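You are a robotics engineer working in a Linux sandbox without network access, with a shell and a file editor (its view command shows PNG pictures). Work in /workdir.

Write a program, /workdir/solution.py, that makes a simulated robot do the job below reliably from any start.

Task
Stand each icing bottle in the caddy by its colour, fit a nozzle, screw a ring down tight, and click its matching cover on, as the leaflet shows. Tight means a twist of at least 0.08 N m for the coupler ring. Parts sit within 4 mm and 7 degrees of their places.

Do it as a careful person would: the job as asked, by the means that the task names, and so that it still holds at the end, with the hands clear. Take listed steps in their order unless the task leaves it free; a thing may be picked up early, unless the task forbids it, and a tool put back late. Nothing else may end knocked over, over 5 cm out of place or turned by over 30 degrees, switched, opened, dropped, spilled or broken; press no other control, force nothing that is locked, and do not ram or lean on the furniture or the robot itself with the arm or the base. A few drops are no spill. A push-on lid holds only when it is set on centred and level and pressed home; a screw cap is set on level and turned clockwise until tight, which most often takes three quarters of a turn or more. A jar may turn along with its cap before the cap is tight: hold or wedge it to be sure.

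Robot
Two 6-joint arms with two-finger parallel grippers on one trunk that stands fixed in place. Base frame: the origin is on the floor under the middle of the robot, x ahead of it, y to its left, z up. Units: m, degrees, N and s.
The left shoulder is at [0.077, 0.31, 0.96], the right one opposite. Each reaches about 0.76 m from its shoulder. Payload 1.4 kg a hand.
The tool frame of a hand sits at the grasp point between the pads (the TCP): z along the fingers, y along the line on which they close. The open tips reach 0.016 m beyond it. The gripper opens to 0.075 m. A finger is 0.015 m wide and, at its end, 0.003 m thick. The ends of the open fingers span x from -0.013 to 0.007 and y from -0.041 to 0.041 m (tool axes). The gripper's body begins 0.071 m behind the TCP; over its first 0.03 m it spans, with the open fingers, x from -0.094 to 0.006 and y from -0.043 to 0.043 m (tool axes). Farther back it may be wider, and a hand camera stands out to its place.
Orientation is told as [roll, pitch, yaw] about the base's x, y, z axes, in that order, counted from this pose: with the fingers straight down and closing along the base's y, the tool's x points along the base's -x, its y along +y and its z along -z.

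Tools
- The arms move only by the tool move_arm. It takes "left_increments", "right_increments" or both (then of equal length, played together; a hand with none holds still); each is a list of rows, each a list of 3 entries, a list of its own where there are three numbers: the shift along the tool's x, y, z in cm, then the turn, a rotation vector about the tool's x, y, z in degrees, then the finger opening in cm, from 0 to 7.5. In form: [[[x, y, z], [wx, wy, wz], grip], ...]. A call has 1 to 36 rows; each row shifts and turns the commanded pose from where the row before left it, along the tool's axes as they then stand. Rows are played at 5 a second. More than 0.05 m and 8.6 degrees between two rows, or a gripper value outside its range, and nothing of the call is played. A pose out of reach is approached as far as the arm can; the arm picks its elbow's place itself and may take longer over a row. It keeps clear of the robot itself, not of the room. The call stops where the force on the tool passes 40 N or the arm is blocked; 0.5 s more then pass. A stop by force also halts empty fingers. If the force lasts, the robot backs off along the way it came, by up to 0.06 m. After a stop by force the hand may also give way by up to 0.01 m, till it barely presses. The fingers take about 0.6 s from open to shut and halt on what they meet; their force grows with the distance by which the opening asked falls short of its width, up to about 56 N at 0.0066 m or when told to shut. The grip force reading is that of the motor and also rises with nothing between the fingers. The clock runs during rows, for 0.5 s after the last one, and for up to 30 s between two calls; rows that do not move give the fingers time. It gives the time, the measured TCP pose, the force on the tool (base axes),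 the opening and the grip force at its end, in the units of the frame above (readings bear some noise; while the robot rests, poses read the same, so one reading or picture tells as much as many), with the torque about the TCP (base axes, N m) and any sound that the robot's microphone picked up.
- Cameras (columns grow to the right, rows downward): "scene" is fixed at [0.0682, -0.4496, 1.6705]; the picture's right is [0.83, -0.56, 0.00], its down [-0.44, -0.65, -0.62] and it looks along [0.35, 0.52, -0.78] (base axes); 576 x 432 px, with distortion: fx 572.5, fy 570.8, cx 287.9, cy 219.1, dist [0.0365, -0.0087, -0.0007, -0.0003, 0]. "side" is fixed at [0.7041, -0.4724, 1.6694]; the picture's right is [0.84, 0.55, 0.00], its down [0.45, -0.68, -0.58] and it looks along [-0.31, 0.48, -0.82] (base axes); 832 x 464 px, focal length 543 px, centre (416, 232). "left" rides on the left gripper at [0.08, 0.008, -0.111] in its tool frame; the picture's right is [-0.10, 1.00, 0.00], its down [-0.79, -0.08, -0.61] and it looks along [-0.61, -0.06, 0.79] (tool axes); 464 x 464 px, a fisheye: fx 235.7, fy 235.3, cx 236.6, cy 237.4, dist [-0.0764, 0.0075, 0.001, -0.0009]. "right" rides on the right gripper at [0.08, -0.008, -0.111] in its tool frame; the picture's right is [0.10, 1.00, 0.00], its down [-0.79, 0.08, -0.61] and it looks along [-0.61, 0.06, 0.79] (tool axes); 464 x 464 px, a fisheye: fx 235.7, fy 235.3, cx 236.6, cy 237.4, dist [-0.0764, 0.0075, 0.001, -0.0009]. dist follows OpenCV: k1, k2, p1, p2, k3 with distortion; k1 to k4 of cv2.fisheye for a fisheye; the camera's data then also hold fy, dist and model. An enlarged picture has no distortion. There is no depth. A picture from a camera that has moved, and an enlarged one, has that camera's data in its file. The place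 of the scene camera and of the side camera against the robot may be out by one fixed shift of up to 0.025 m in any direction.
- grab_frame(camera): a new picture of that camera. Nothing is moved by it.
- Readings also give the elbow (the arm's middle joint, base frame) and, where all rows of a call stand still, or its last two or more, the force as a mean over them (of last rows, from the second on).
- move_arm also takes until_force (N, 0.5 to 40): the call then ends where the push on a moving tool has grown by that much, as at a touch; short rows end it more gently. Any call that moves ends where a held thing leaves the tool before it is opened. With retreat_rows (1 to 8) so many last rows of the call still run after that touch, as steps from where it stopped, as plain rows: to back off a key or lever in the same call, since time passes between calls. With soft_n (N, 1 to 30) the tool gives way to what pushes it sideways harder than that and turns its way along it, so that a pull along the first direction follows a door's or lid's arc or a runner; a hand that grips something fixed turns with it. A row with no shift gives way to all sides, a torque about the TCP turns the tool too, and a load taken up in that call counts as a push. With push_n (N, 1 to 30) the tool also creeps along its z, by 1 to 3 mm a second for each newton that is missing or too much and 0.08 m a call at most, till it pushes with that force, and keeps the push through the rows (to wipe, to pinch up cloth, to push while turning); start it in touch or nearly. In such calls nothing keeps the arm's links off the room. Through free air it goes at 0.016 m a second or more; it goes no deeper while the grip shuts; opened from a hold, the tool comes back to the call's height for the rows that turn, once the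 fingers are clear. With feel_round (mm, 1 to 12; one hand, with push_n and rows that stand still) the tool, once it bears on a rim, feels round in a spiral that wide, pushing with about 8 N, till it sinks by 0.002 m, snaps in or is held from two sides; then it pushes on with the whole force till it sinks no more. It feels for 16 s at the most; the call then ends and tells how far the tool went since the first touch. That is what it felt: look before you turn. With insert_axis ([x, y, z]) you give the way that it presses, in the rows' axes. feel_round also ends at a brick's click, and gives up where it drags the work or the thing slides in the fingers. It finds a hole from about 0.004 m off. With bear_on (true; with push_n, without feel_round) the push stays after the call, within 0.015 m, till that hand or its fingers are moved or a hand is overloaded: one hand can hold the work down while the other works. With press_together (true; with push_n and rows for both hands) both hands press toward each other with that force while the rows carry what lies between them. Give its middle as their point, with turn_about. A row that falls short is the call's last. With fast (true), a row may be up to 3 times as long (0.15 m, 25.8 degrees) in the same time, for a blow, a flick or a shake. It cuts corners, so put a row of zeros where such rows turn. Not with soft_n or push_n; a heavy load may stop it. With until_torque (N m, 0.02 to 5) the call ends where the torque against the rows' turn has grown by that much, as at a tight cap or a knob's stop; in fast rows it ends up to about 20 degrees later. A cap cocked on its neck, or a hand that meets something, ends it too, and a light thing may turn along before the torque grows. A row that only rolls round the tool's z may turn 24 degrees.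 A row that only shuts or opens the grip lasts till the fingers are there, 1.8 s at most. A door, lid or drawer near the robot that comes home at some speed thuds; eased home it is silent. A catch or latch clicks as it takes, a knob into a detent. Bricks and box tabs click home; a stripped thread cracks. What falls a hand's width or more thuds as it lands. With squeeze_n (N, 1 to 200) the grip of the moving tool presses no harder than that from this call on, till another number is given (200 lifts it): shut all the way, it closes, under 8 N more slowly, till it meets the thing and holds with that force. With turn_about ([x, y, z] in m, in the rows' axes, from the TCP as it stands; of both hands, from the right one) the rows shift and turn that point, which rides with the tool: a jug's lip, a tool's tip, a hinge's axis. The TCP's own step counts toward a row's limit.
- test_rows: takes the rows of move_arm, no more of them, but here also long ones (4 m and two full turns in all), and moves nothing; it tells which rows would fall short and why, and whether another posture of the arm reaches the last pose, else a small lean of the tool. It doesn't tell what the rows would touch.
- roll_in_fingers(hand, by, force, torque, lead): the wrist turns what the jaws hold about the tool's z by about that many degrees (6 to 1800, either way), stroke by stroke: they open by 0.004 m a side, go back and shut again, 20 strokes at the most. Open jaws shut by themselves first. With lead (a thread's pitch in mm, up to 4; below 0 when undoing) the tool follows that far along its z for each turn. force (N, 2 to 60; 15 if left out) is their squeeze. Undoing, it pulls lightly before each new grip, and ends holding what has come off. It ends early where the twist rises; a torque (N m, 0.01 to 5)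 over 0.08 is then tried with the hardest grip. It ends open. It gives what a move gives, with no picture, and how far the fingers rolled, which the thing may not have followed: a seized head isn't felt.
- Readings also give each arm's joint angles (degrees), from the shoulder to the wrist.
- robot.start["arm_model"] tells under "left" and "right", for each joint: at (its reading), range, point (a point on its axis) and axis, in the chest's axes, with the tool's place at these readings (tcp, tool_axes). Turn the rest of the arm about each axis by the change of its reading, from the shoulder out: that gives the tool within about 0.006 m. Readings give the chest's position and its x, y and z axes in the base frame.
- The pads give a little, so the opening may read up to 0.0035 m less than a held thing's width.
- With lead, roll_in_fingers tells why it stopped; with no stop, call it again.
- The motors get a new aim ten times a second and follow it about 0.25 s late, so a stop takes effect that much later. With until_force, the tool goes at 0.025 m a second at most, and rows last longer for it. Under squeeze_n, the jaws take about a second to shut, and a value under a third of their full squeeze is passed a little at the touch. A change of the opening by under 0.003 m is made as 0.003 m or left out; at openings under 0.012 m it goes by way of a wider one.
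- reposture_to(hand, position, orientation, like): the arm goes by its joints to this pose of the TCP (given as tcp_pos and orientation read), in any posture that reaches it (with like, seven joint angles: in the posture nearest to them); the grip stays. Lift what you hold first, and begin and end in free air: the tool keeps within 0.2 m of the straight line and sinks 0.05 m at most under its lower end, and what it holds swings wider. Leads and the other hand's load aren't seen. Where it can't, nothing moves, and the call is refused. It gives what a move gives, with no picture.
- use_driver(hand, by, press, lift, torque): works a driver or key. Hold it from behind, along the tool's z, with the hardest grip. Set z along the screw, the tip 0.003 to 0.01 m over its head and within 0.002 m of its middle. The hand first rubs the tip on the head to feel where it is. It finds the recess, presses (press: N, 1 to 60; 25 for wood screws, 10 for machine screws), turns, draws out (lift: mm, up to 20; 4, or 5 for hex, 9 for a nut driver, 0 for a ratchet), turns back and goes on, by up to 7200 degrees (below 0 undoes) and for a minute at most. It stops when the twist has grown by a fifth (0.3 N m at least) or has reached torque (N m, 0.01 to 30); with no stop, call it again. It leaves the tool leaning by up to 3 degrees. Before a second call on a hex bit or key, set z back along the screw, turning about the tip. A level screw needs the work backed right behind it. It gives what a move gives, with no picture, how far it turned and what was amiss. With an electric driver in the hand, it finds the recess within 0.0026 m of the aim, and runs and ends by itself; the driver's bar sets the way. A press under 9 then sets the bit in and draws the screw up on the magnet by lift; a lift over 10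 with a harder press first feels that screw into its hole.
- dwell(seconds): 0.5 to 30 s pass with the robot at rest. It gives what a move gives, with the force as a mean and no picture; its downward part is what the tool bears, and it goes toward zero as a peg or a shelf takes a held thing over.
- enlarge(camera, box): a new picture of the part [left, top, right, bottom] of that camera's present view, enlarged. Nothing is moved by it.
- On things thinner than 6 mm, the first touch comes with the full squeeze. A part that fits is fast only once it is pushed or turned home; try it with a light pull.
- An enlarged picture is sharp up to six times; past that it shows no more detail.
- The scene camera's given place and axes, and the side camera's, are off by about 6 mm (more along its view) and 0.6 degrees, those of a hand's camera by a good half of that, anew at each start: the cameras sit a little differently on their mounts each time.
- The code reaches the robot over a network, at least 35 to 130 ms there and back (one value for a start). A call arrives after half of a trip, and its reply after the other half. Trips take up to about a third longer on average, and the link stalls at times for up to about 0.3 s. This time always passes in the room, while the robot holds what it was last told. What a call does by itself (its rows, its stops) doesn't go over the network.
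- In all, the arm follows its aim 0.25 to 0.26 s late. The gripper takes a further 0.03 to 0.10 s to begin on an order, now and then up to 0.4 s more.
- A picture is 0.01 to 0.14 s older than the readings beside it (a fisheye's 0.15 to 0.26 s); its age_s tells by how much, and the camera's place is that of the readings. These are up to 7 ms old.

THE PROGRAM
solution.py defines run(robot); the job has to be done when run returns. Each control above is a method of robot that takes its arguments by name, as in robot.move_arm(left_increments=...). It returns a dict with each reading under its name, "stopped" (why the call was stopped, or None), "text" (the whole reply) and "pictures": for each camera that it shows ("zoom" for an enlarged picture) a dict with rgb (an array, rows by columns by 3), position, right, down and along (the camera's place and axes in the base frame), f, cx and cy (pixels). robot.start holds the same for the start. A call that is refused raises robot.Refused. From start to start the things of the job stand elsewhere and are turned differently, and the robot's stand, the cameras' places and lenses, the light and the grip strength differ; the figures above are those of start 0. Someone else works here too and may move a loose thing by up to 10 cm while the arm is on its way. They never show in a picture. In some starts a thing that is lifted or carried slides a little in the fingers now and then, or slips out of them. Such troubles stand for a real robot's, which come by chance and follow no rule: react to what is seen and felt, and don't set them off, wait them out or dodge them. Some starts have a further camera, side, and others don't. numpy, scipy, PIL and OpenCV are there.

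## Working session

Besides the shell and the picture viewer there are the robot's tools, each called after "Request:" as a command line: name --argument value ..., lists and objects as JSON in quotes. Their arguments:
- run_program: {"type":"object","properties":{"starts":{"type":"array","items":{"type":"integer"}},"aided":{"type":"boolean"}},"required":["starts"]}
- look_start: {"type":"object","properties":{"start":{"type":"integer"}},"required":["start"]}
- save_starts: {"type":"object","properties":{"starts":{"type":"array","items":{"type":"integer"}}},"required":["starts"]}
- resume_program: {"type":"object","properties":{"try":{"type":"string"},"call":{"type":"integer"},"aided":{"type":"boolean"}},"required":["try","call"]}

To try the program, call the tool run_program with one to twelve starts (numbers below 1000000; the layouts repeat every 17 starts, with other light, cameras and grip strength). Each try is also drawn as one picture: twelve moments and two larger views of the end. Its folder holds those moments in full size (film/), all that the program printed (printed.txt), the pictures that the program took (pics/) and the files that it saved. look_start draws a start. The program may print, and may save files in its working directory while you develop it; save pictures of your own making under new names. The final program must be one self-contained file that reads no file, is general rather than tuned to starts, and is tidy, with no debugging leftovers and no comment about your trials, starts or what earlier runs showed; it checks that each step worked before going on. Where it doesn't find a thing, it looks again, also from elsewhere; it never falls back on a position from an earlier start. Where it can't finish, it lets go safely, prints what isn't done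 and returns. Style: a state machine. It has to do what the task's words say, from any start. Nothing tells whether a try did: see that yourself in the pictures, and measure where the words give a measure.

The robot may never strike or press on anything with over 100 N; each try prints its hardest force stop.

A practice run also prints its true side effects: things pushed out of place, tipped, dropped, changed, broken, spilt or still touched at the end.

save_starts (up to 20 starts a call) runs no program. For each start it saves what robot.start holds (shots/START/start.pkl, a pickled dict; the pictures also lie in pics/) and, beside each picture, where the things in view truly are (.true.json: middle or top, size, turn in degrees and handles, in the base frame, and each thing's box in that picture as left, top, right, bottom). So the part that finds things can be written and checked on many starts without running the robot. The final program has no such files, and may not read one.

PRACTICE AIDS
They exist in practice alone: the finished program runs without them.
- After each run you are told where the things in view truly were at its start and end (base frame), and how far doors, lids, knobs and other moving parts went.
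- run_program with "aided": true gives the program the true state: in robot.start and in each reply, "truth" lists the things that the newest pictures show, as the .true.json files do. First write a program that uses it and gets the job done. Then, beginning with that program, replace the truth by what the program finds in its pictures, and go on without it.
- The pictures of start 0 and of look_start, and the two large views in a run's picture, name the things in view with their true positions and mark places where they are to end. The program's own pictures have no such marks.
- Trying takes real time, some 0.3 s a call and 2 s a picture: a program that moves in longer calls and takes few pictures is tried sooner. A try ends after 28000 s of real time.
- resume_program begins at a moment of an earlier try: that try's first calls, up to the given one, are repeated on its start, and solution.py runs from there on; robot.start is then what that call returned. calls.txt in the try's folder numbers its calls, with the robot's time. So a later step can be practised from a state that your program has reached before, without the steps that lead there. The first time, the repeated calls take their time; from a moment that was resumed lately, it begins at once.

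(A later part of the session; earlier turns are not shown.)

```bash
cd /workdir; cat src/e_world.py src/f_plan.py
```

```text
# ---------------------------------------------------------------- the things on the table

class Part:
    """How one kind of part is handled, in mm and N.

    seat: its foot's height on what carries it; entry: how far above that it first meets it; pinch: the height
    at which it is held; width: its width there.
    """

    def __init__(self, seat, entry, pinch, width, squeeze, colours):
        self.seat, self.entry, self.pinch, self.width = np.array([seat, entry, pinch, width]) * MM
        self.squeeze, self.colours = squeeze, colours
        self.opening = self.width + 15 * MM


PARTS = {BOTTLE: Part(seat=8, entry=20, pinch=50, width=38, squeeze=15, colours=range(4)),
         NOZZLE: Part(seat=84, entry=10, pinch=7, width=17, squeeze=14, colours=range(OTHER + 1)),
         RING: Part(seat=80, entry=36, pinch=8.5, width=29, squeeze=15, colours=[PALE]),
         COVER: Part(seat=105, entry=11, pinch=11.5, width=17, squeeze=25, colours=range(4))}
SEEN, HIDDEN, MISSING = "seen", "hidden", "missing"


class World:
    """The things, kept up to date from the hand cameras."""

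    CELL = 0.01
    IN_HAND = np.array([0.5 * MM, 0.3 * MM, 0.5 * MM, 0.8 * DEG, 1.2 * DEG, 0])
    SLIDE = np.array([0.8 * MM, 0.2 * MM, 3 * MM, 2 * DEG, 8 * DEG, 0])
    KNOCK = np.array([2 * MM, 0.2 * MM, 2.5 * MM, 2 * DEG, 8 * DEG, 0])

    def __init__(self, robot):
        self.link, self.belief = Link(robot), Belief()
        self.arms = self.left, self.right = [Arm(self.link, self.belief, side) for side in ("left", "right")]
        self.caddy, self.leaflet = Thing(self.belief, CADDY), Thing(self.belief, LEAFLET)
        self.parts = [Thing(self.belief, shape, k if shape in (BOTTLE, COVER) else None)
                      for shape in PARTS for k in range(4)]
        self.things = [self.caddy, self.leaflet] + self.parts
        xs, ys = (np.arange(low, high, self.CELL) for low, high in WORK_AREA.T)
        self.cells = mesh(xs, ys, [TABLE_Z]).reshape(len(xs), len(ys), 3)
        self.wood = np.zeros(self.cells.shape[:2], bool)
        self.placed = set()

    def other(self, arm):
        return self.right if arm is self.left else self.left

    def known(self):
        return [thing for thing in self.things if thing.known]

    def unfound(self):
        return [thing for thing in self.things if thing.anchor is None]

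    def view(self, arm, picture, skip=None):
        blockers = [(Fingers(each.opening), each.pose) for each in self.arms]
        blockers += [(thing.shape, thing.pose) for thing in self.known() if thing is not skip]
        return View(picture, arm.camera, blockers)

    # ---- following known things

    @staticmethod
    def floor(view, shape, centre):
        """What even a perfect fit leaves in doubt."""
        sight, pixel = centre - view.camera.p, view.pixel_size(centre)
        floor = np.diag(np.repeat([0.04 * MM + 0.15 * pixel, 0.1 * DEG + 0.2 * pixel / shape.span], 3) ** 2)
        floor[:3, :3] += np.outer(sight, sight) * ((0.8 * MM + 0.4 * pixel) / shape.span) ** 2
        floor[3:5, 3:5] += np.eye(2) * (0.8 * DEG) ** 2
        return floor

    def slack(self, thing):
        """How far the thing may have been nudged without having gone elsewhere."""
        if thing.in_hand:
            return self.SLIDE
        if thing.holder:
            return sigmas(2, 1.5, 3, 0)
        return sigmas(6, 0.5, 0.2, 0 if thing.shape in PARTS else 3)

    def see(self, arm, picture, thing, guess=None):
        """Fits the thing to the picture and learns from it. Tells if it is SEEN, HIDDEN or MISSING."""
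        shape, pose, centre = thing.shape, thing.pose, thing.middle
        view = self.view(arm, picture, thing)
        if view.pixel_size(centre) > shape.finest:
            return HIDDEN
        H = thing.sensitivity(centre) - arm.camera_sensitivity(centre)
        floor = self.floor(view, shape, centre)
        spread = H @ self.belief.P @ H.T + floor
        fit = view.fit(shape, pose, spread, guess)
        if fit is None or fit.share < (0.1 if thing.in_hand else 0.2):
            return HIDDEN
        if fit.quality < 0.88 and fit.share > 0.35 and not guess:
            slack = H[:, thing.where] @ thing.root(self.slack(thing))
            loose = view.fit(shape, pose, spread + slack @ slack.T)
            if loose and loose.quality > max(shape.least + 0.05, fit.quality + 0.12):
                thing.loosen(self.slack(thing))
                fit = loose
        borne_out = fit.quality / shape.least * self.colour_fits(view, thing, fit.pose)
        if borne_out < np.interp(fit.share, [0.2, 0.55], [1.1, 0.85]):
            return MISSING if fit.share > 0.55 and borne_out < 0.7 else HIDDEN
        self.belief.update(H, fit, floor)
        return SEEN

    @staticmethod
    def colour_fits(view, thing, pose):
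        return thing.colour is None or view.colour_of(thing.shape, pose) not in set(range(4)) - {thing.colour}

    def see_fingers(self, arm, picture):
        view, fingers, tool = View(picture, arm.camera), Fingers(arm.opening), arm.pose
        H = arm.sensitivity(tool.p) - arm.camera_sensitivity(tool.p)
        floor = self.floor(view, fingers, tool.p)
        fit = view.fit(fingers, tool, H @ self.belief.P @ H.T + floor)
        if fit and fit.quality > 0.6:
            self.belief.update(H, fit, floor)

    def see_all(self, arm, picture):
        """Follows every known thing that the picture shows, and tells how each fared."""
        camera = arm.camera
        things = [t for t in self.known() if picture.shows(picture.project(camera.local(t.middle)), -60)]
        things.sort(key=lambda thing: (thing.holder is not arm, -thing.shape.span))
        return {thing: self.see(arm, picture, thing) for thing in things}

    # ---- finding things

    def take_in(self, arm, picture):
        """Learns all that the picture shows: known things, moved or new ones, and the bare table."""
        if picture.lens and not any(part.holder is arm for part in self.parts):
            self.see_fingers(arm, picture)
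        if not self.oriented(arm, picture):
            return
        outcomes = self.see_all(arm, picture)
        for thing, outcome in outcomes.items():
            if outcome == MISSING and not thing.holder and thing is not self.leaflet:
                thing.lose()
        if picture.lens:
            self.find_furniture(arm, picture)
        if self.caddy.known:
            for shape in (BOTTLE, RING, COVER, NOZZLE):
                self.find_parts(arm, picture, shape)
            view = self.view(arm, picture)
            near = np.linalg.norm(self.cells - view.camera.p, axis=-1) < 0.6
            self.wood |= near & (view.class_at(self.cells) == WOOD)

    def oriented(self, arm, picture):
        """Whether the arm's camera is placed well enough to follow things; the caddy gives its first bearings."""
        if arm not in self.placed and picture.lens:
            view = View(picture, arm.camera, [(Fingers(arm.opening), arm.pose)])
            for fit in self.trial_fits(arm, view, CADDY, sweep_caddy(view), sigmas(4, 1, 0.5, 3))[:1]:
                if fit.quality > CADDY.least + 0.15:
                    if self.caddy.known:
                        self.caddy.loosen(sigmas(1, 0, 0, 0.2))
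                        self.see(arm, picture, self.caddy, guess=fit.pose)
                    self.placed.add(arm)
        return arm in self.placed

    def trial_fits(self, arm, view, shape, poses, doubt):
        """Fits at these poses, the best first; the camera's own doubt counts too."""
        fits = []
        for pose in poses:
            centre = pose.apply(shape.middle)
            H = arm.camera_sensitivity(centre)
            fits.append(view.fit(shape, pose, H @ self.belief.P @ H.T + np.diag(doubt**2)))
        return sorted((fit for fit in fits if fit and fit.share > 0.5), key=lambda fit: -fit.quality)

    def adopt(self, arm, picture, thing, pose, doubt):
        """Takes the thing to be where the picture shows it, standing level at that pose's height."""
        thing.put(pose, doubt)
        if self.see(arm, picture, thing, guess=pose) != SEEN:
            thing.anchor = None

    @staticmethod
    def grounded(view, shape, pose, height):
        """The level pose at that height which looks the same from the camera."""
        centre, eye = pose.apply(shape.middle), view.camera.p
        centre = eye + (centre - eye) * (height + shape.middle[2] - eye[2]) / (centre - eye)[2]
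        return Pose(centre - shape.middle, rot(heading(pose.R[:, 0]) * UP))

    def find_furniture(self, arm, picture):
        for thing in (self.caddy, self.leaflet):
            if not thing.known and (thing is self.caddy or self.caddy.known):
                view, shape = self.view(arm, picture), thing.shape
                poses = sweep_caddy(view) if shape is CADDY else sweep_leaflet(view, self.caddy.pose)
                for fit in self.trial_fits(arm, view, shape, poses, sigmas(4, 1, 0.5, 3))[:1]:
                    if fit.quality > shape.least + 0.1:
                        pose = self.grounded(view, shape, fit.pose, TABLE_Z)
                        self.adopt(arm, picture, thing, pose, sigmas(25, 0.3, 0.1, 5))

    def find_parts(self, arm, picture, shape):
        wanted = [thing for thing in self.unfound() if thing.shape is shape]
        if not wanted or (picture.lens and shape is not BOTTLE):
            return
        view = self.view(arm, picture)
        poses = sweep_part(view, shape, [Pose(UP * (TABLE_Z + TRAY_Z) / 2)], PARTS[shape].colours)
        for fit in self.trial_fits(arm, view, shape, poses, sigmas(2, 2, 0.5, 0)):
            colour = view.colour_of(shape, fit.pose)
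            takers = [thing for thing in wanted if thing.anchor is None and thing.colour in (None, colour)]
            pose = self.grounded(view, shape, fit.pose, self.ground_under(view, shape, fit.pose))
            if takers and fit.quality > shape.least + 0.05 and self.room_for(shape, pose):
                self.adopt(arm, picture, takers[0], pose, sigmas(12, 1.0, 0.3, 0))

    @staticmethod
    def ground_under(view, shape, pose):
        """The height of the table or of the tray, by the colour round the part's foot."""
        around = Edges.circle(pose.p, shape.radius + 5 * MM, ANY, 4 * MM).points
        return TABLE_Z if (view.class_at(around) == WOOD).mean() > 0.35 else TRAY_Z

    def room_for(self, shape, pose):
        middle = pose.apply(shape.middle)[None]
        return all(t.shape.distance(t.pose.local(middle))[0] > shape.radius - 4 * MM for t in self.known())

    def small_parts_hint(self, arm, picture):
        """Where a whole picture seems to show rings, or None."""
        view = self.view(arm, picture)
        poses = sweep_part(view, RING, [Pose(UP * TRAY_Z)], [PALE])
        fits = self.trial_fits(arm, view, RING, poses, sigmas(2, 2, 0.5, 0))
        feet = [fit.pose.p for fit in fits if fit.quality > RING.least]
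        return np.median(feet[:4], 0) if feet else None

    def near_table(self, point):
        """Whether the table is known to reach near that point, or might for all that is known."""
        cells = self.cells[self.wood] if self.wood.any() else self.cells.reshape(-1, 3)
        return (np.linalg.norm(cells - point, axis=1) < 0.12).sum() > 15

    def free_spots(self):
        """Places on the bare table, away from its edges and from all things."""
        inland = cv2.distanceTransform(np.pad(self.wood, 1).astype(np.uint8), cv2.DIST_L2, 5)[1:-1, 1:-1]
        spots = self.cells[::2, ::2][inland[::2, ::2] * self.CELL > 0.045]
        for thing in self.known():
            if not thing.in_hand:
                spots = spots[thing.shape.distance(thing.pose.local(spots)) > 0.05]
        return spots


# ---------------------------------------------------------------- choosing arms, grasps and routes

TRAVEL_Z = 0.912


def hand_points(opening):
    """Points over the hand in the tool frame, and the room that each needs."""
    half, balls = opening / MM / 2, []
    for z in np.arange(16, -57, -6):
        thick = np.interp(z, [-56, -30, -10, 0, 16], [26, 15.7, 7.5, 5.7, 3])
        back = min(-7, -8 - 0.92 * (12 - z))
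        for x, y in ((6, 0), (6, thick), (back, 2), ((6 + back) / 2, 1 + thick / 2)):
            balls += [(x, half + y, z, 0), (x, -half - y, z, 0)]
    balls += [(x, y, z, 10) for x, y, z in mesh(np.linspace(-85, -3, 6), np.linspace(-34, 34, 5), [-76, -95])]
    balls += [(80, 0, -111, 24), (55, 0, -118, 16), (30, 0, -125, 16)]
    balls += [(-44, 0, -131, 45), (-83, 8, -166, 45), (-46, -9, -240, 45)]
    balls = np.array(balls) * MM
    return balls[:, :3], balls[:, 3] + 1.5 * MM + 0.035 * np.linalg.norm(balls[:, :3] - PINCH, axis=1)


def hold_for(shape, tilt):
    """The pose, in the tool frame, of an upright part that is held with the hand tilted."""
    height = max(PARTS[shape].pinch, (3.5 + 4 * np.cos(tilt) + 6.5 * abs(np.sin(tilt))) * MM)
    return hand_at(UP * height, attitude(0, tilt)).inverse()


class Site:
    """Where a part's foot is taken from or set down, how far it rises straight from there and the push it takes."""

    def __init__(self, shape, foot, rise, push=0):
        self.shape, self.foot, self.rise, self.push = shape, foot, rise, push

    def tool(self, hold, yaw):
        return Pose(self.foot.p, turn_onto(UP, self.foot.axis) @ rot(yaw * UP)) @ squared(hold).inverse()

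    def standoff(self, hold, yaw):
        """The hand drawn back along its fingers till they are clear of the part."""
        back = self.shape.height - PARTS[self.shape].pinch + 16 * MM
        return self.tool(hold, yaw) @ Pose([0, 0, -back])


class Grasp:
    def __init__(self, arm, hold, yaw, score):
        self.arm, self.hold, self.yaw, self.score = arm, hold, yaw, score
        self.tilt = np.arctan2(-hold.axis[0], -hold.axis[2])


class Planner:
    """Rates hand poses against the arms' reach and the things as they stand now."""

    TILTS = np.array([16, 8, 24, 0, 31, 37, 42, -9]) * DEG
    SWINGS = np.array([0, 15, -15, 30, -30, 45, -45, 60, -60, 80, -80]) * DEG
    LEAST_MARGIN = 3.5 * DEG

    def __init__(self, world):
        self.world, self.rated = world, {}
        self.solids = [(thing.shape, thing.pose) for thing in world.known() if not thing.in_hand]

    def clearance(self, tool, hand, site=None):
        """The least spare room round the hand. Parts stacked at the site may be touched."""
        points, room = tool.apply(hand[0]), hand[1]
        least = (points[:, 2] - room - TRAY_Z - 5 * MM)[room > 3 * MM].min()
        for shape, pose in self.solids:
            local = pose.local(points)
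            near = np.linalg.norm(local - shape.middle, axis=1) < shape.span + room + 0.015
            if shape in PARTS and site and np.linalg.norm((pose.p - site.foot.p)[:2]) < 0.012:
                continue
            near |= shape is LEAFLET
            if near.any():
                least = min(least, (shape.distance(local[near]) - room[near]).min())
        return least

    def rate(self, arm, site, poses, hand):
        """A score of up to 2 for these poses, or None if one of them won't do."""
        margin = room = 1.0
        for pose in poses:
            margin = min(margin, arm.margin(pose, site.push if pose is poses[0] else 0))
            if margin < self.LEAST_MARGIN:
                return None
        for pose in poses + [poses[0].nudged(poses[0].twist_to(poses[-1]) / 2)]:
            room = min(room, self.clearance(pose, hand, site))
            if room < 0:
                return None
        return min(margin / (14 * DEG), 1) + min(room / (6 * MM), 1)

    def rate_yaw(self, arm, site, hold, yaw):
        tool = site.tool(hold, yaw)
        return self.rate(arm, site, [tool, tool.shifted(site.rise * UP), site.standoff(hold, yaw)],
                         hand_points(PARTS[site.shape].opening))

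    def grasp(self, arm, site, hold):
        """The best way to have the part at the site with that hold, or None."""
        best = None
        if arm.range(site.foot.p) < 0.72:
            for swing in self.SWINGS:
                cost = 0.5 * abs(swing)
                if best and best.score > 2 - cost:
                    break
                yaw = arm.bearing(site.foot.p) + swing
                score = self.rate_yaw(arm, site, hold, yaw)
                if score is not None and (best is None or score - cost > best.score):
                    best = Grasp(arm, hold, yaw, score - cost)
        return best

    def grasps(self, site):
        """The best grasp at the site for each arm and tilt that has one."""
        if site not in self.rated:
            found = {(arm, tilt): self.grasp(arm, site, hold_for(site.shape, tilt))
                     for arm in self.world.arms for tilt in self.TILTS}
            self.rated[site] = {key: grasp for key, grasp in found.items() if grasp}
        return self.rated[site]

    def direct(self, source, target):
        """The grasp at the source that also serves best at the target, with its score for both; or None."""
        options = []
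        for (arm, tilt), there in self.grasps(target).items():
            here = self.grasps(source).get((arm, tilt))
            if here:
                score = min(here.score, there.score) + 0.1 * (here.score + there.score) - 0.7 * abs(tilt - 15 * DEG)
                options.append(Grasp(arm, here.hold, here.yaw, score))
        return max(options, key=lambda grasp: grasp.score, default=None)

    def relay(self, source, target):
        """A grasp at the source, and a free spot from which the part can be taken anew for the target."""
        firsts, seconds = (sorted(self.grasps(site).values(), key=lambda g: -g.score) for site in (source, target))
        spots = self.world.free_spots()
        options = []
        for first in firsts[:4]:
            for second in seconds[:4]:
                misfit = sum(self.range_misfit(grasp, spots) for grasp in (first, second))
                misfit += 0.1 * np.linalg.norm(spots - source.foot.p, axis=1)
                for spot in spots[np.argsort(misfit)[:12:3]]:
                    site = Site(source.shape, Pose(spot), 0.02)
                    legs = [self.grasp(grasp.arm, site, grasp.hold) for grasp in (first, second)]
                    if all(legs):
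                        options.append((min(grasp.score for grasp in legs + [first, second]), first, site))
                        break
            if options and max(option[0] for option in options) > 1.3:
                break
        return max(options, key=lambda option: option[0], default=(0, None, None))[1:]

    @staticmethod
    def range_misfit(grasp, spots):
        """How far the spots lie from the range that suits the grasp's tilt."""
        ranges = np.linalg.norm((spots - grasp.arm.chain.base)[:, :2], axis=1)
        return np.maximum(np.abs(ranges - 0.33 - 0.22 * grasp.tilt) - 0.05, 0)

    def resting_place(self, arm, part):
        """A free spot at which the arm can stand the part that it holds, or None."""
        spots = self.world.free_spots()
        misfit = self.range_misfit(Grasp(arm, part.own, 0, 0), spots)
        for spot in spots[np.argsort(misfit + 0.1 * np.linalg.norm(spots - part.pose.p, axis=1))[:60:3]]:
            site = Site(part.shape, Pose(spot), 0.02)
            if self.grasp(arm, site, part.own):
                return site
        return None

    def stroke(self, site):
        """The grasp, at its stroke's middle, that turns a ring farthest at a time, and half that stroke."""
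        step, options = 7.5 * DEG, []
        hand = hand_points(PARTS[RING].opening)
        for (arm, tilt), grasp in self.grasps(site).items():
            ends = []
            for way in (step, -step):
                yaw = grasp.yaw
                while abs(yaw + way - grasp.yaw) < 62 * DEG and self.rate(
                        arm, site, [site.tool(grasp.hold, yaw + way)], hand):
                    yaw += way
                ends.append(yaw)
            score = min(ends[0] - ends[1], 100 * DEG) + 0.3 * grasp.score - 0.8 * abs(tilt - 10 * DEG)
            options.append((score, grasp, *ends))
        return max(options, key=lambda option: option[0], default=(0, None, 0, 0))[1:]

    # ---- routes

    @staticmethod
    def within_reach(arm, pose):
        """The pose, tilted about the pinch as little as it takes to be in reach; or None."""
        pinch = pose.apply(PINCH)
        outwards = np.cross(flat(arm.bearing(pinch)), UP)
        for tilt in (0, 5, -5, 10, -10, 16, -16, 22, -22, 30, -30, 38):
            tilted = pose.turned(tilt * DEG * outwards, pinch)
            if arm.margin(tilted) > 2.5 * DEG:
                return tilted
        return None

    @staticmethod
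    def arc(arm, start, goal, pull):
        """Poses that swing the hand round the arm's post from start to goal, drawn in by pull on the way."""
        (a, b), base = (pose.apply(PINCH) for pose in (start, goal)), arm.chain.base
        sweep = wrap(arm.bearing(b) - arm.bearing(a))
        twist = rotvec(rot(-sweep * UP) @ goal.R @ start.R.T)
        count = int(max(np.linalg.norm(b - a) / 0.06, np.linalg.norm(twist) / (16 * DEG))) + 1
        poses = []
        for share in np.arange(1, count + 1) / count:
            radius = arm.range(a) + share * (arm.range(b) - arm.range(a)) - pull * np.sin(np.pi * share)
            pinch = base * [1, 1, 0] + radius * flat(arm.bearing(a) + share * sweep)
            pinch[2] = a[2] + share * (b[2] - a[2])
            poses.append(hand_at(pinch, rot(share * sweep * UP) @ rot(share * twist) @ start.R))
        return poses

    def route(self, arm, goal):
        """Poses that lift the hand to travelling height and bring it over the goal."""
        hand = hand_points(arm.grip)
        for part in self.world.parts:
            if part.holder is arm:
                rims = [Edges.circle(UP * z, r, ANY, 0.01).points for r, z in part.shape.outline]
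                skin = part.own.apply(np.vstack(rims))
                hand = np.vstack([hand[0], skin]), np.r_[hand[1], np.full(len(skin), 3 * MM)]
        for extra, pull in ((0, 0), (0, 0.06), (0.025, 0.03), (0.025, 0.12), (0.06, 0.08)):
            start, end = (pose.shifted(UP * max(TRAVEL_Z + extra - pose.apply(PINCH)[2], 0))
                          for pose in (arm.pose, goal))
            climb = start.p - arm.pose.p
            lift = [arm.pose.shifted(share * climb) for share in (0.35, 0.7, 1.0) if climb[2] > 0.004]
            poses = [self.within_reach(arm, pose) for pose in lift + self.arc(arm, start, end, pull)]
            if all(poses) and all(self.clearance(pose, hand) > 0 for pose in poses[len(lift):]):
                return poses
        raise Trouble(f"there is no clear way for the {arm.side} arm")
```

```bash
cd /workdir; cat src/b_vision.py
```

```text
# ---------------------------------------------------------------- pictures

PINK, YELLOW, GREEN, BLUE, PALE, WOOD, OTHER = range(7)
COLOUR_NAMES = ("pink", "yellow", "green", "blue")


def colour_classes(rgb):
    hue, richness, level = np.moveaxis(cv2.cvtColor(rgb / 255, cv2.COLOR_RGB2HSV), -1, 0)
    return np.select([level < 0.06,
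                      ((hue > 315) | (hue < 14)) & (richness > 0.28),
                      (hue > 38) & (hue < 65) & (richness > 0.62),
                      (hue >= 65) & (hue < 150) & (richness > 0.35),
                      (hue > 185) & (hue < 245) & (richness > 0.27),
                      richness < 0.35,
                      (hue >= 14) & (hue < 42)],
                     [OTHER, PINK, YELLOW, GREEN, BLUE, PALE, WOOD], OTHER)


class Picture:
    """One picture with its lens; points are given in the camera's own axes."""

    def __init__(self, data):
        self.rgb = data["rgb"]
        self.size = np.array(self.rgb.shape[1::-1])
        self.focal = np.array([data["f"], data.get("fy", data["f"])], float)
        self.centre = np.array([data["cx"], data["cy"]], float) - 0.5
        self.lens = data.get("model")
        self.dist = np.array(data.get("dist", np.zeros(5)), float)
        axes = np.array([data["right"], data["down"], data["along"]], float).T
        self.given = Pose(data["position"], Rotation.from_matrix(axes).as_matrix())
        self.soft = cv2.GaussianBlur(self.rgb.astype(np.float32), (0, 0), 0.7 if self.lens else 1.0)
        self.classes = colour_classes(self.soft)

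    def project(self, points):
        xy, z, k = points[..., :2], points[..., 2:], self.dist
        if self.lens == "fisheye":
            r = np.linalg.norm(xy, axis=-1, keepdims=True) + 1e-12
            a = np.minimum(np.arctan2(r, z), 1.5)
            u = xy / r * a * (1 + a**2 * (k[0] + a**2 * (k[1] + a**2 * (k[2] + a**2 * k[3]))))
        else:
            u = xy / np.maximum(z, 1e-3)
            r2 = np.minimum((u * u).sum(-1, keepdims=True), 2.0)
            u = u * (1 + r2 * (k[0] + r2 * k[1]))
        return u * self.focal + self.centre

    def rays(self, pixels):
        u = (np.asarray(pixels, float) - self.centre) / self.focal
        seen = np.linalg.norm(u, axis=-1, keepdims=True) + 1e-12
        a, k = seen, self.dist
        for _ in range(8):
            a = seen / (1 + a**2 * (k[0] + a**2 * k[1]))
        if self.lens == "fisheye":
            return np.concatenate([u / seen * np.sin(a), np.cos(a)], -1)
        return unit(np.concatenate([u / seen * a, np.ones_like(a)], -1))

    def shows(self, pixels, border=3):
        inside = ((pixels > border) & (pixels < self.size - 1 - border)).all(-1)
        if self.lens == "fisheye":
            inside &= np.linalg.norm(pixels - self.centre, axis=-1) < self.size[0] / 2 - border
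        return inside

    def sample(self, pixels):
        grid = np.asarray(pixels, np.float32).reshape(len(pixels), -1, 2)
        out = cv2.remap(self.soft, grid[..., 0], grid[..., 1], cv2.INTER_CUBIC, borderMode=cv2.BORDER_REPLICATE)
        return out.reshape(np.shape(pixels)[:-1] + (3,))

    def class_at(self, pixels):
        column, row = np.moveaxis(np.clip(np.rint(pixels), 0, self.size - 1).astype(int), -1, 0)
        return np.where(self.shows(pixels), self.classes[row, column], OTHER)


# ---------------------------------------------------------------- shapes

ANY, LIGHT, DARK, TINT = range(4)     # what marks an edge; LIGHT and DARK tell of its inner side


class Edges:
    """Points on a shape's visible edges, each with a tangent, a step to the inner side and a cue."""

    def __init__(self, points, tangents, inward, cues):
        self.points, self.tangents, self.inward, self.cues = points, tangents, inward, cues

    @staticmethod
    def join(parts):
        return Edges(*(np.concatenate([getattr(e, name) for e in parts])
                       for name in ("points", "tangents", "inward", "cues")))

    @staticmethod
    def circle(centre, radius, cue, gap):
        a = np.linspace(0, 2 * np.pi, max(16, int(2 * np.pi * radius / gap)), endpoint=False)
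        out = np.c_[np.cos(a), np.sin(a), 0 * a]
        return Edges(centre + radius * out, np.cross(UP, out), -out, np.full(len(a), cue))

    @staticmethod
    def line(a, b, inward, cue, gap):
        a, b = np.asarray(a, float), np.asarray(b, float)
        n = max(2, int(np.linalg.norm(b - a) / gap))
        share = (np.arange(n)[:, None] + 0.5) / n
        return Edges(a + share * (b - a), np.tile(unit(b - a), (n, 1)), np.tile(inward, (n, 1)), np.full(n, cue))

    def only(self, keep):
        return Edges(self.points[keep], self.tangents[keep], self.inward[keep], self.cues[keep])


class Lathe:
    """A round part about its z axis, with its foot at the origin. All figures are in mm.

    outline and bore are (radius, height) pairs; rims are (radius, height, cue) creases or colour
    borders; walls are (radius, height, radius, height, cue) stretches that show as silhouettes;
    skin is the height at which its own colour shows; finest is the largest pixel at which it can be told;
    least is the share of its edge points that a picture has to bear out.
    """

    STEPS = np.r_[np.arange(1, 12), np.arange(12, 110, 2)] * MM

    def __init__(self, name, outline, rims, walls, skin, finest, least, bore=None):
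        self.name, self.skin, self.finest, self.least = name, skin * MM, finest * MM, least
        self.outline = np.array(outline) * MM
        self.bore = None if bore is None else np.array(bore) * MM
        self.rims = [(r * MM, z * MM, cue) for r, z, cue in rims]
        self.walls = [(*(np.array(wall[:4]) * MM), wall[4]) for wall in walls]
        self.radius, self.height = self.outline.max(0)
        self.middle = UP * self.height / 2
        self.span = np.hypot(self.radius, self.height / 2)

    def hides(self, points, eye, grow):
        """Which points the part hides from the eye."""
        sight = unit(eye - points)
        ahead = np.maximum(((self.middle - points) * sight).sum(1) - self.span, 0)
        near = np.linalg.norm(np.cross(self.middle - points, sight), axis=1) < self.span + abs(grow)
        way = points[near, None] + sight[near, None] * (ahead[near, None] + self.STEPS)[..., None]
        r, z = np.hypot(way[..., 0], way[..., 1]), way[..., 2]
        solid = (z > -grow) & (z < self.height + grow) & (r < self.radius_at(z) + grow)
        if self.bore is not None:
            solid &= r > np.interp(z, *self.bore.T[::-1]) - grow
        hidden = np.zeros(len(points), bool)
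        hidden[near] = solid.any(1)
        return hidden

    def radius_at(self, height):
        return np.interp(height, *self.outline.T[::-1])

    def distance(self, points):
        r, z = np.hypot(points[..., 0], points[..., 1]), points[..., 2]
        heights = np.linspace(0, self.height, 25)
        out = np.maximum(r[..., None] - self.radius_at(heights), 0)
        return np.hypot(out, np.maximum(np.abs(z[..., None] - heights) - self.height / 48, 0)).min(-1)

    def skin_points(self, feet, axis, eye, aside=0.0):
        """Where parts standing on these feet show their own colour to the eye."""
        core = feet + self.skin * axis
        across = unit(np.cross(axis, eye - core))
        return core + self.radius_at(self.skin) * (np.cos(aside) * np.cross(across, axis) + np.sin(aside) * across)

    def edges(self, eye, gap):
        parts = [Edges.circle(UP * z, r, cue, gap) for r, z, cue in self.rims]
        for r0, z0, r1, z1, cue in self.walls:
            cosine = (r0 + (r0 - r1) / (z1 - z0) * (z0 - eye[2])) / (np.hypot(*eye[:2]) + 1e-9)
            if abs(cosine) < 0.97:
                for side in (1, -1):
                    out = flat(heading(eye) + side * np.arccos(cosine))
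                    parts.append(Edges.line(out * r0 + UP * z0, out * r1 + UP * z1, -out, cue, gap))
        edges = Edges.join(parts)
        return edges.only(~self.hides(edges.points, eye, -0.15 * MM))


def box_hides(points, eye, normals, offsets):
    """Which points the convex solid {normals . x <= offsets} hides from the eye."""
    start = offsets - normals @ eye
    pace = (points - eye) @ normals.T
    with np.errstate(divide="ignore", invalid="ignore"):
        share = start / pace
    enter = np.where(pace < 0, share, 0).max(1)
    leave = np.where(pace >= 0, share, 1).min(1)
    return enter < np.minimum(leave, 1)


class Block:
    """A convex solid, given by its faces' outward NORMALS and their OFFSETS from the origin."""

    NORMALS = OFFSETS = None
    finest, least = 3 * MM, 0.55

    def hides(self, points, eye, grow):
        return box_hides(points, eye, self.NORMALS, self.OFFSETS + grow)

    def distance(self, points):
        return (points @ self.NORMALS.T - self.OFFSETS).max(-1)


class Leaflet(Block):
    """The leaflet on its stand, with the middle of its lower edge at the origin, leaning towards +x."""

    HALF, LEAN, HEIGHT = 0.215, 35 * DEG, 0.27
    NORMALS = np.array([[-np.cos(LEAN), 0, np.sin(LEAN)], [1, 0, 0], [0, 1, 0], [0, -1, 0], [0, 0, 1]])
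    OFFSETS = np.array([0, 0.2, HALF, HALF, HEIGHT])
    name, middle, span = "leaflet", np.zeros(3), HALF

    def edges(self, eye, gap):
        slope, half = np.array([np.sin(self.LEAN), 0, np.cos(self.LEAN)]), np.array([0, self.HALF, 0])
        sides = [Edges.line(k * half, k * half + 0.05 * slope, -k * unit(half), LIGHT, gap) for k in (1, -1)]
        return Edges.join(sides + [Edges.line(-half, half, slope, LIGHT, 3 * gap)])


class Caddy(Block):
    """The wooden block, with its foot's middle at the origin and its holes along x, pink to blue."""

    HALF = np.array([133, 40]) * MM
    HEIGHT, FLOOR = 28 * MM, 8 * MM
    HOLES = (np.arange(4) - 1.5) * 66 * MM
    HOLE_RADIUS = 21 * MM
    TAG_Y, TAG_HALF = -31 * MM, np.array([18, 6]) * MM
    TAGS = np.c_[HOLES, [TAG_Y] * 4, [HEIGHT] * 4]
    NORMALS = np.array([[1, 0, 0], [-1, 0, 0], [0, 1, 0], [0, -1, 0], [0, 0, 1.0]])
    OFFSETS = np.r_[np.repeat(HALF, 2), HEIGHT]
    name, middle, span = "caddy", UP * HEIGHT, 0.14

    def frame(self, centre, half, trim, cue, gap):
        lines = []
        for k in range(4):
            out, along = flat(k * np.pi / 2), flat((k + 1) * np.pi / 2)
            middle, reach = centre + out * half[k % 2], along * (half[1 - k % 2] - trim)
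            lines.append(Edges.line(middle - reach, middle + reach, -out, cue, gap))
        return lines

    def edges(self, eye, gap):
        gap *= 2
        parts = self.frame(self.middle, self.HALF, 6 * MM, ANY, gap * 1.5)
        for tag in self.TAGS:
            parts.append(Edges.circle(tag * [1, 0, 1], self.HOLE_RADIUS, ANY, gap))
            parts += self.frame(tag, self.TAG_HALF, MM, TINT, gap * 0.7)
        return Edges.join(parts)


class Fingers:
    """The gripper as its own camera sees it, in the tool frame."""

    OUTER = np.array([[6, 3.4, 13], [6, 5.7, 0], [6, 7.5, -10], [6, 15.7, -30], [6, 23.9, -50]]) * MM
    INNER = np.array([[-8.2, 0.1, 12], [-18.5, 0.1, 0], [-34.5, 1.6, -15], [-46.8, 2.3, -30]]) * MM
    name, middle, span = "fingers", np.zeros(3), 0.07

    def __init__(self, opening):
        self.half = opening / 2

    def hides(self, points, eye, grow):
        hidden = box_hides(points, eye, np.array([[1, 0, 0], [-1, 0, 0], [0, 1, 0], [0, -1, 0], [0, 0, 1.0]]),
                           np.array([10, 95, 28, 28, -56]) * MM + [grow, grow, self.half, self.half, grow])
        for side in (1, -1):
            normals = np.array([[1, 0, 0], [0, 0, 1], [0, -side, 0], [0, side, 0.33], [-1, 0, 0.97]])
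            offsets = np.array([6.5 * MM, 16 * MM, -self.half, self.half + 7.5 * MM, 19.5 * MM])
            hidden |= box_hides(points, eye, normals, offsets + grow)
        return hidden

    def edges(self, eye, gap):
        parts = []
        for side in (1, -1):
            for corners, inward in ((self.OUTER, [0, -side, 0]), (self.INNER, [1, 0, 0])):
                corners = corners * [1, side, 1] + [0, side * self.half, 0]
                parts += [Edges.line(a, b, inward, ANY, gap) for a, b in zip(corners, corners[1:])]
        return Edges.join(parts)


BOTTLE = Lathe(
    "bottle", skin=30, finest=2.4, least=0.6,
    outline=[(19, 0), (19, 64), (17.5, 66.7), (10.5, 71.5), (10.5, 84), (7.4, 84.1), (5.6, 94)],
    rims=[(19, 57, TINT), (4.5, 94, TINT), (18.7, 0.6, ANY)],
    walls=[(19, 3, 19, 55, ANY)])
NOZZLE = Lathe(
    "nozzle", skin=14, finest=0.9, least=0.42,
    outline=[(10, 0), (10, 1), (8.5, 1.1), (8.5, 11.5), (2.9, 32)],
    rims=[(10, 1, ANY), (8.55, 1.2, DARK), (2.9, 32, LIGHT), (2.1, 32, DARK)],
    walls=[(8.5, 2, 8.5, 11, ANY), (7.7, 14.4, 3.1, 31, ANY)])
RING = Lathe(
    "ring", skin=9, finest=1.0, least=0.6,
    outline=[(14.5, 0), (14.5, 14.5), (13.8, 14.6), (13.8, 16)],
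    bore=[(12, 0), (12, 14), (9.1, 14.1), (9.1, 16)],
    rims=[(9.1, 16, ANY), (14.45, 0, ANY), (13.8, 16, ANY)],
    walls=[(14.55, 1, 14.55, 14, ANY)])
COVER = Lathe(
    "cover", skin=11, finest=1.0, least=0.55,
    outline=[(8.5, 0), (8.5, 17.5), (7.8, 19.2), (6, 20)],
    rims=[(8.45, 0, TINT), (7.9, 19.1, TINT)],
    walls=[(8.5, 1, 8.5, 17, TINT)])
CADDY, LEAFLET = Caddy(), Leaflet()


# ---------------------------------------------------------------- fitting shapes to pictures

def edge_strength(step, colour, cues):
    """How well a colour step towards the inner side fits each cue, relative to the brightness there."""
    level = np.linalg.norm(colour, axis=-1) + 25
    light = (step * unit(colour)).sum(-1)
    tint = np.sqrt(np.maximum((step * step).sum(-1) - light**2, 0))
    cues = cues.reshape((-1,) + (1,) * (light.ndim - 1))
    light = np.select([cues == LIGHT, cues == DARK, cues == TINT],
                      [np.maximum(light, 0), np.maximum(-light, 0), 0.3 * np.abs(light)], np.abs(light))
    return np.hypot(light, tint * np.where((cues == LIGHT) | (cues == DARK), light > 0, 2.5)) / level


class View:
    """A picture together with its camera's pose and the solids that may block the sight."""

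    def __init__(self, picture, camera, blockers=()):
        self.picture, self.camera, self.blockers = picture, camera, blockers

    def project(self, points):
        return self.picture.project(self.camera.local(points))

    def pixel_size(self, point):
        local = self.camera.local(point)
        slant = 1.0 if self.picture.lens else max(unit(local)[2], 0.5) ** 1.5
        return slant * np.linalg.norm(local) / self.picture.focal[0]

    def clear(self, points):
        """Which points lie in the picture with nothing before them."""
        keep = self.picture.shows(self.project(points))
        grow = 0.6 * MM + 1.5 * self.pixel_size(points.mean(0))
        for shape, pose in self.blockers:
            if keep.any():
                keep[keep] = ~shape.hides(pose.local(points[keep]), pose.local(self.camera.p), grow)
        return keep

    def outline(self, shape, pose, spacing=3.0, depth=1.0):
        """Visible edge points with their pixels, inward normals and cues, and the share not hidden.

        What is hidden is judged as if the shape stood that many times as far from the camera.
        """
        gap = max(spacing * self.pixel_size(pose.apply(shape.middle)), 0.5 * MM)
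        edges = shape.edges(pose.local(self.camera.p), gap)
        keep = self.clear(self.camera.p + depth * (pose.apply(edges.points) - self.camera.p))
        edges = edges.only(keep)
        points = pose.apply(edges.points)
        pixels = self.project(points)
        along = unit(self.project(points + 1e-4 * edges.tangents @ pose.R.T) - pixels)
        normals = along[:, ::-1] * [-1, 1]
        inner = self.project(points + 1e-4 * edges.inward @ pose.R.T) - pixels
        normals *= np.where((inner * normals).sum(1) < 0, -1, 1)[:, None]
        return points, pixels, normals, edges.cues, keep.mean()

    def nearest_edges(self, pixels, normals, cues, reach):
        """The distance along each normal to the likeliest edge, and that edge's strength."""
        steps = np.arange(-reach - 1, reach + 1.01, 0.5)
        line = pixels[:, None] + normals[:, None] * steps[:, None]
        side = normals[:, None, ::-1] * [-1, 1]
        colours = sum(self.picture.sample(line + k * side) for k in (-1, 0, 1)) / 3
        change = colours[:, 2:] - colours[:, :-2]
        strength = edge_strength(change, (colours[:, 2:] + colours[:, :-2]) / 2, cues)
        peak = (strength[:, 1:-1] >= strength[:, 2:]) & (strength[:, 1:-1] > strength[:, :-2])
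        appeal = np.where(peak, np.sqrt(strength[:, 1:-1]), 0) * np.exp(-0.7 * (steps[2:-2] / reach) ** 2)
        rows, best = np.arange(len(pixels)), appeal.argmax(1) + 1
        found = np.where(appeal.max(1) > 0, strength[rows, best], 0)
        size = np.linalg.norm(change, axis=2)
        best = np.clip(best + np.stack([size[rows, best + k] for k in (-1, 0, 1)]).argmax(0) - 1, 1, len(steps) - 4)
        a, b, c = (size[rows, best + k] for k in (-1, 0, 1))
        fine = np.clip(0.5 * (a - c) / np.minimum(a - 2 * b + c, -1e-6), -1, 1)
        return steps[best + 1] + 0.5 * fine, found

    def contrast(self, places, normals, cues, step):
        """How well an outline matches the picture; places holds, for each edge point, a row of pixels."""
        across = normals[:, None] * max(0.7, step * 0.6)
        inner, outer = self.picture.sample(places + across), self.picture.sample(places - across)
        strength = edge_strength(inner - outer, (inner + outer) / 2, cues)
        return (self.picture.shows(places) * strength / (strength + 0.12)).mean(0)

    def match(self, shape, pose, shifts, step):
        """How well the shape matches the picture at each of these shifts from the pose."""
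        points, _, normals, cues, share = self.outline(shape, pose)
        if len(points) < 12 or share < 0.35:
            return np.zeros(len(shifts))
        keep = evenly(len(points), 60)
        return self.contrast(self.project(points[keep, None] + shifts), normals[keep], cues[keep], step)

    def hits(self, pixels, height):
        """Where the rays through these pixels meet that level, as far as that is in the work area."""
        rays = self.picture.rays(pixels[self.picture.shows(pixels)]) @ self.camera.R.T
        points = self.camera.p + rays * (height - self.camera.p[2]) / np.minimum(rays[:, 2:], -1e-3)
        return points[in_work_area(points)]

    def class_at(self, points):
        return self.picture.class_at(self.project(points))

    def colour_of(self, shape, pose):
        """The colour class that most of the part's skin shows, or None if there is no such class."""
        points = shape.skin_points(pose.p, pose.axis, self.camera.p, np.linspace(-0.9, 0.9, 9)[:, None])
        if shape is BOTTLE and unit(self.camera.p - pose.p) @ pose.axis > np.cos(28 * DEG):
            points = pose.apply(Edges.circle(UP * shape.height, 2 * MM, ANY, MM).points)
        counts = np.bincount(self.class_at(points[self.clear(points)]), minlength=OTHER + 1)
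        return int(counts.argmax()) if counts.max() >= max(2, 0.6 * counts.sum()) else None

    def rough_twist(self, shape, pose, spread):
        """The likeliest twist that slides the shape's outline onto its best match in the picture."""
        points, pixels, normals, cues, _ = self.outline(shape, pose)
        if len(points) < 12:
            return np.zeros(6)
        anchor = points.mean(0)
        lens = self.slopes(anchor[None])[0] @ twist_map(pose.apply(shape.middle), anchor)[:3]
        doubt = lens @ spread @ lens.T + np.eye(2)
        reach = min(3.5 * np.sqrt(np.linalg.eigvalsh(doubt)[-1]), 90.0)
        step = max(1.0, reach / 30)
        shifts, keep = mesh(*[np.arange(-reach, reach + 1e-6, step)] * 2), evenly(len(points), 160)
        match = self.contrast(pixels[keep, None] + shifts, normals[keep], cues[keep], step)
        shift = shifts[np.argmax(match - 0.004 * ((shifts @ np.linalg.inv(doubt)) * shifts).sum(1))]
        return spread @ lens.T @ np.linalg.solve(doubt, shift)

    def fit(self, shape, pose, spread, guess=None):
        """Fits the shape's pose to the picture, given the covariance of the twist about its middle."""
        centre = pose.apply(shape.middle)
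        start, to_foot = Pose(centre, pose.R), Pose(-shape.middle)
        twist = start.twist_to(guess @ Pose(shape.middle)) if guess else self.rough_twist(shape, pose, spread)
        scale = 1.0 if self.picture.lens else max(1.3, 0.4 * MM / self.pixel_size(centre))
        for reach in np.array([4, 3.5, 3, 2, 2, 1.5]) * scale:
            now = start.nudged(twist)
            depth = np.linalg.norm(centre - self.camera.p) / np.linalg.norm(now.p - self.camera.p)
            points, pixels, normals, cues, share = self.outline(shape, now @ to_foot, depth=depth)
            if len(points) < 12:
                return None
            misses, strength = self.nearest_edges(pixels, normals, cues, reach)
            pull = np.einsum("ni,nij->nj", normals, self.slopes(points))
            J = np.c_[pull, np.cross(points - now.p, pull)]
            wanted = misses + J @ twist
            trust = np.clip((strength - 0.012) / 0.04, 0, 1) / (0.6 * scale) ** 2
            for _ in range(4):
                left = wanted - J @ twist
                weights = trust / (1 + (left / (0.3 * reach)) ** 2) ** 2
                info, evidence = J.T @ (J * weights[:, None]), J.T @ (weights * wanted)
                twist = spread @ np.linalg.solve(np.eye(6) + info @ spread, evidence)
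        agree = (np.abs(wanted - J @ twist) < 0.6 * scale) & (strength > 0.025)
        return Fit(start.nudged(twist) @ to_foot, twist, info, evidence, agree.mean(), share, len(points))

    def slopes(self, points):
        """Pixels moved per metre that the points move along each base axis."""
        pixels = self.project(points)
        return np.stack([(self.project(points + 1e-5 * e) - pixels) / 1e-5 for e in np.eye(3)], -1)


class Fit:
    """A fitted pose, with what the picture tells of its twist and how many edge points agree."""

    def __init__(self, pose, twist, info, evidence, quality, share, count):
        self.pose, self.twist, self.info, self.evidence = pose, twist, info, evidence
        self.quality, self.share, self.count = quality, share, count


# ---------------------------------------------------------------- finding things

def best_apart(found, gap, count):
    """The best of these (score, pose, middle) finds whose middles lie apart."""
    kept = []
    for score, pose, middle in sorted(found, key=lambda find: -find[0]):
        if score > 0.2 and len(kept) < count and all(np.linalg.norm(middle - m) > gap for _, m in kept):
            kept.append((pose, middle))
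    return [pose for pose, _ in kept]


def sweep_part(view, shape, stances, classes):
    """Likely poses of a part that rests in one of these stances (poses over the origin)."""
    step = 1.4 if view.picture.lens else 2.5
    pixels = mesh(*[np.arange(0, size, step) for size in view.picture.size])
    found = []
    for stance in stances:
        middle = stance.apply(shape.middle)
        feet = view.hits(pixels, middle[2]) - middle + stance.p
        feet = feet[np.isin(view.class_at(shape.skin_points(feet, stance.axis, view.camera.p)), classes)]
        tiles, tile_of = np.unique(np.rint(feet[:, :2] / 0.04) @ [1000, 1], return_inverse=True)
        for tile in range(len(tiles)):
            some = feet[tile_of == tile]
            centre = some.mean(0)
            if len(some) > 3 and view.pixel_size(centre) < max(shape.finest, 1.8 * MM):
                scores = view.match(shape, Pose(centre, stance.R), some - centre, step)
                pose = Pose(some[scores.argmax()], stance.R)
                found.append((scores.max(), pose, pose.apply(shape.middle)))
    return best_apart(found, shape.radius, 14)


def sweep_caddy(view):
    """Likely poses of the caddy, from the colours of its tags."""
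    pixels = mesh(*[np.arange(0, size, 2.0) for size in view.picture.size])
    spots = view.hits(pixels, TABLE_Z + CADDY.HEIGHT)
    classes = view.class_at(spots)
    tinted = [spots[classes == colour] for colour in range(4)]
    tinted = [some[evenly(len(some), 1200)] for some in tinted]
    found = []
    for yaw in np.arange(0, 360, 3) * DEG:
        R = rot(yaw * UP)
        tags = CADDY.TAGS @ R.T
        feet = np.vstack([some - tag for some, tag in zip(tinted, tags)])
        feet = feet[(view.class_at(feet[:, None] + tags) == np.arange(4)).sum(1) >= 3]
        tiles, tile_of = np.unique(np.rint(feet[:, :2] / 0.06) @ [1000, 1], return_inverse=True)
        for tile in range(len(tiles)):
            centre = feet[tile_of == tile].mean(0)
            shifts = mesh(np.arange(-24, 25, 2), np.arange(-20, 21, 2), [0]) * MM @ R.T
            scores = view.match(CADDY, Pose(centre, R), shifts, 2.5)
            found.append((scores.max(), Pose(centre + shifts[scores.argmax()], R), centre + tags[0]))
    return best_apart(found, 0.02, 4)


def sweep_leaflet(view, caddy):
    """Likely poses of the leaflet, which stands behind the caddy."""
    centre = caddy.p + [0.12, 0.04, 0]
    shifts = mesh(np.arange(-90, 110, 4), np.arange(-160, 160, 4), [0]) * MM
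    found = []
    for yaw in np.arange(-12, 12.1, 1.5) * DEG:
        scores = view.match(LEAFLET, Pose(centre, rot(yaw * UP)), shifts, 3)
        pose = Pose(centre + shifts[scores.argmax()], rot(yaw * UP))
        found.append((scores.max(), pose, pose.p))
    return best_apart(found, 0.01, 2)
```

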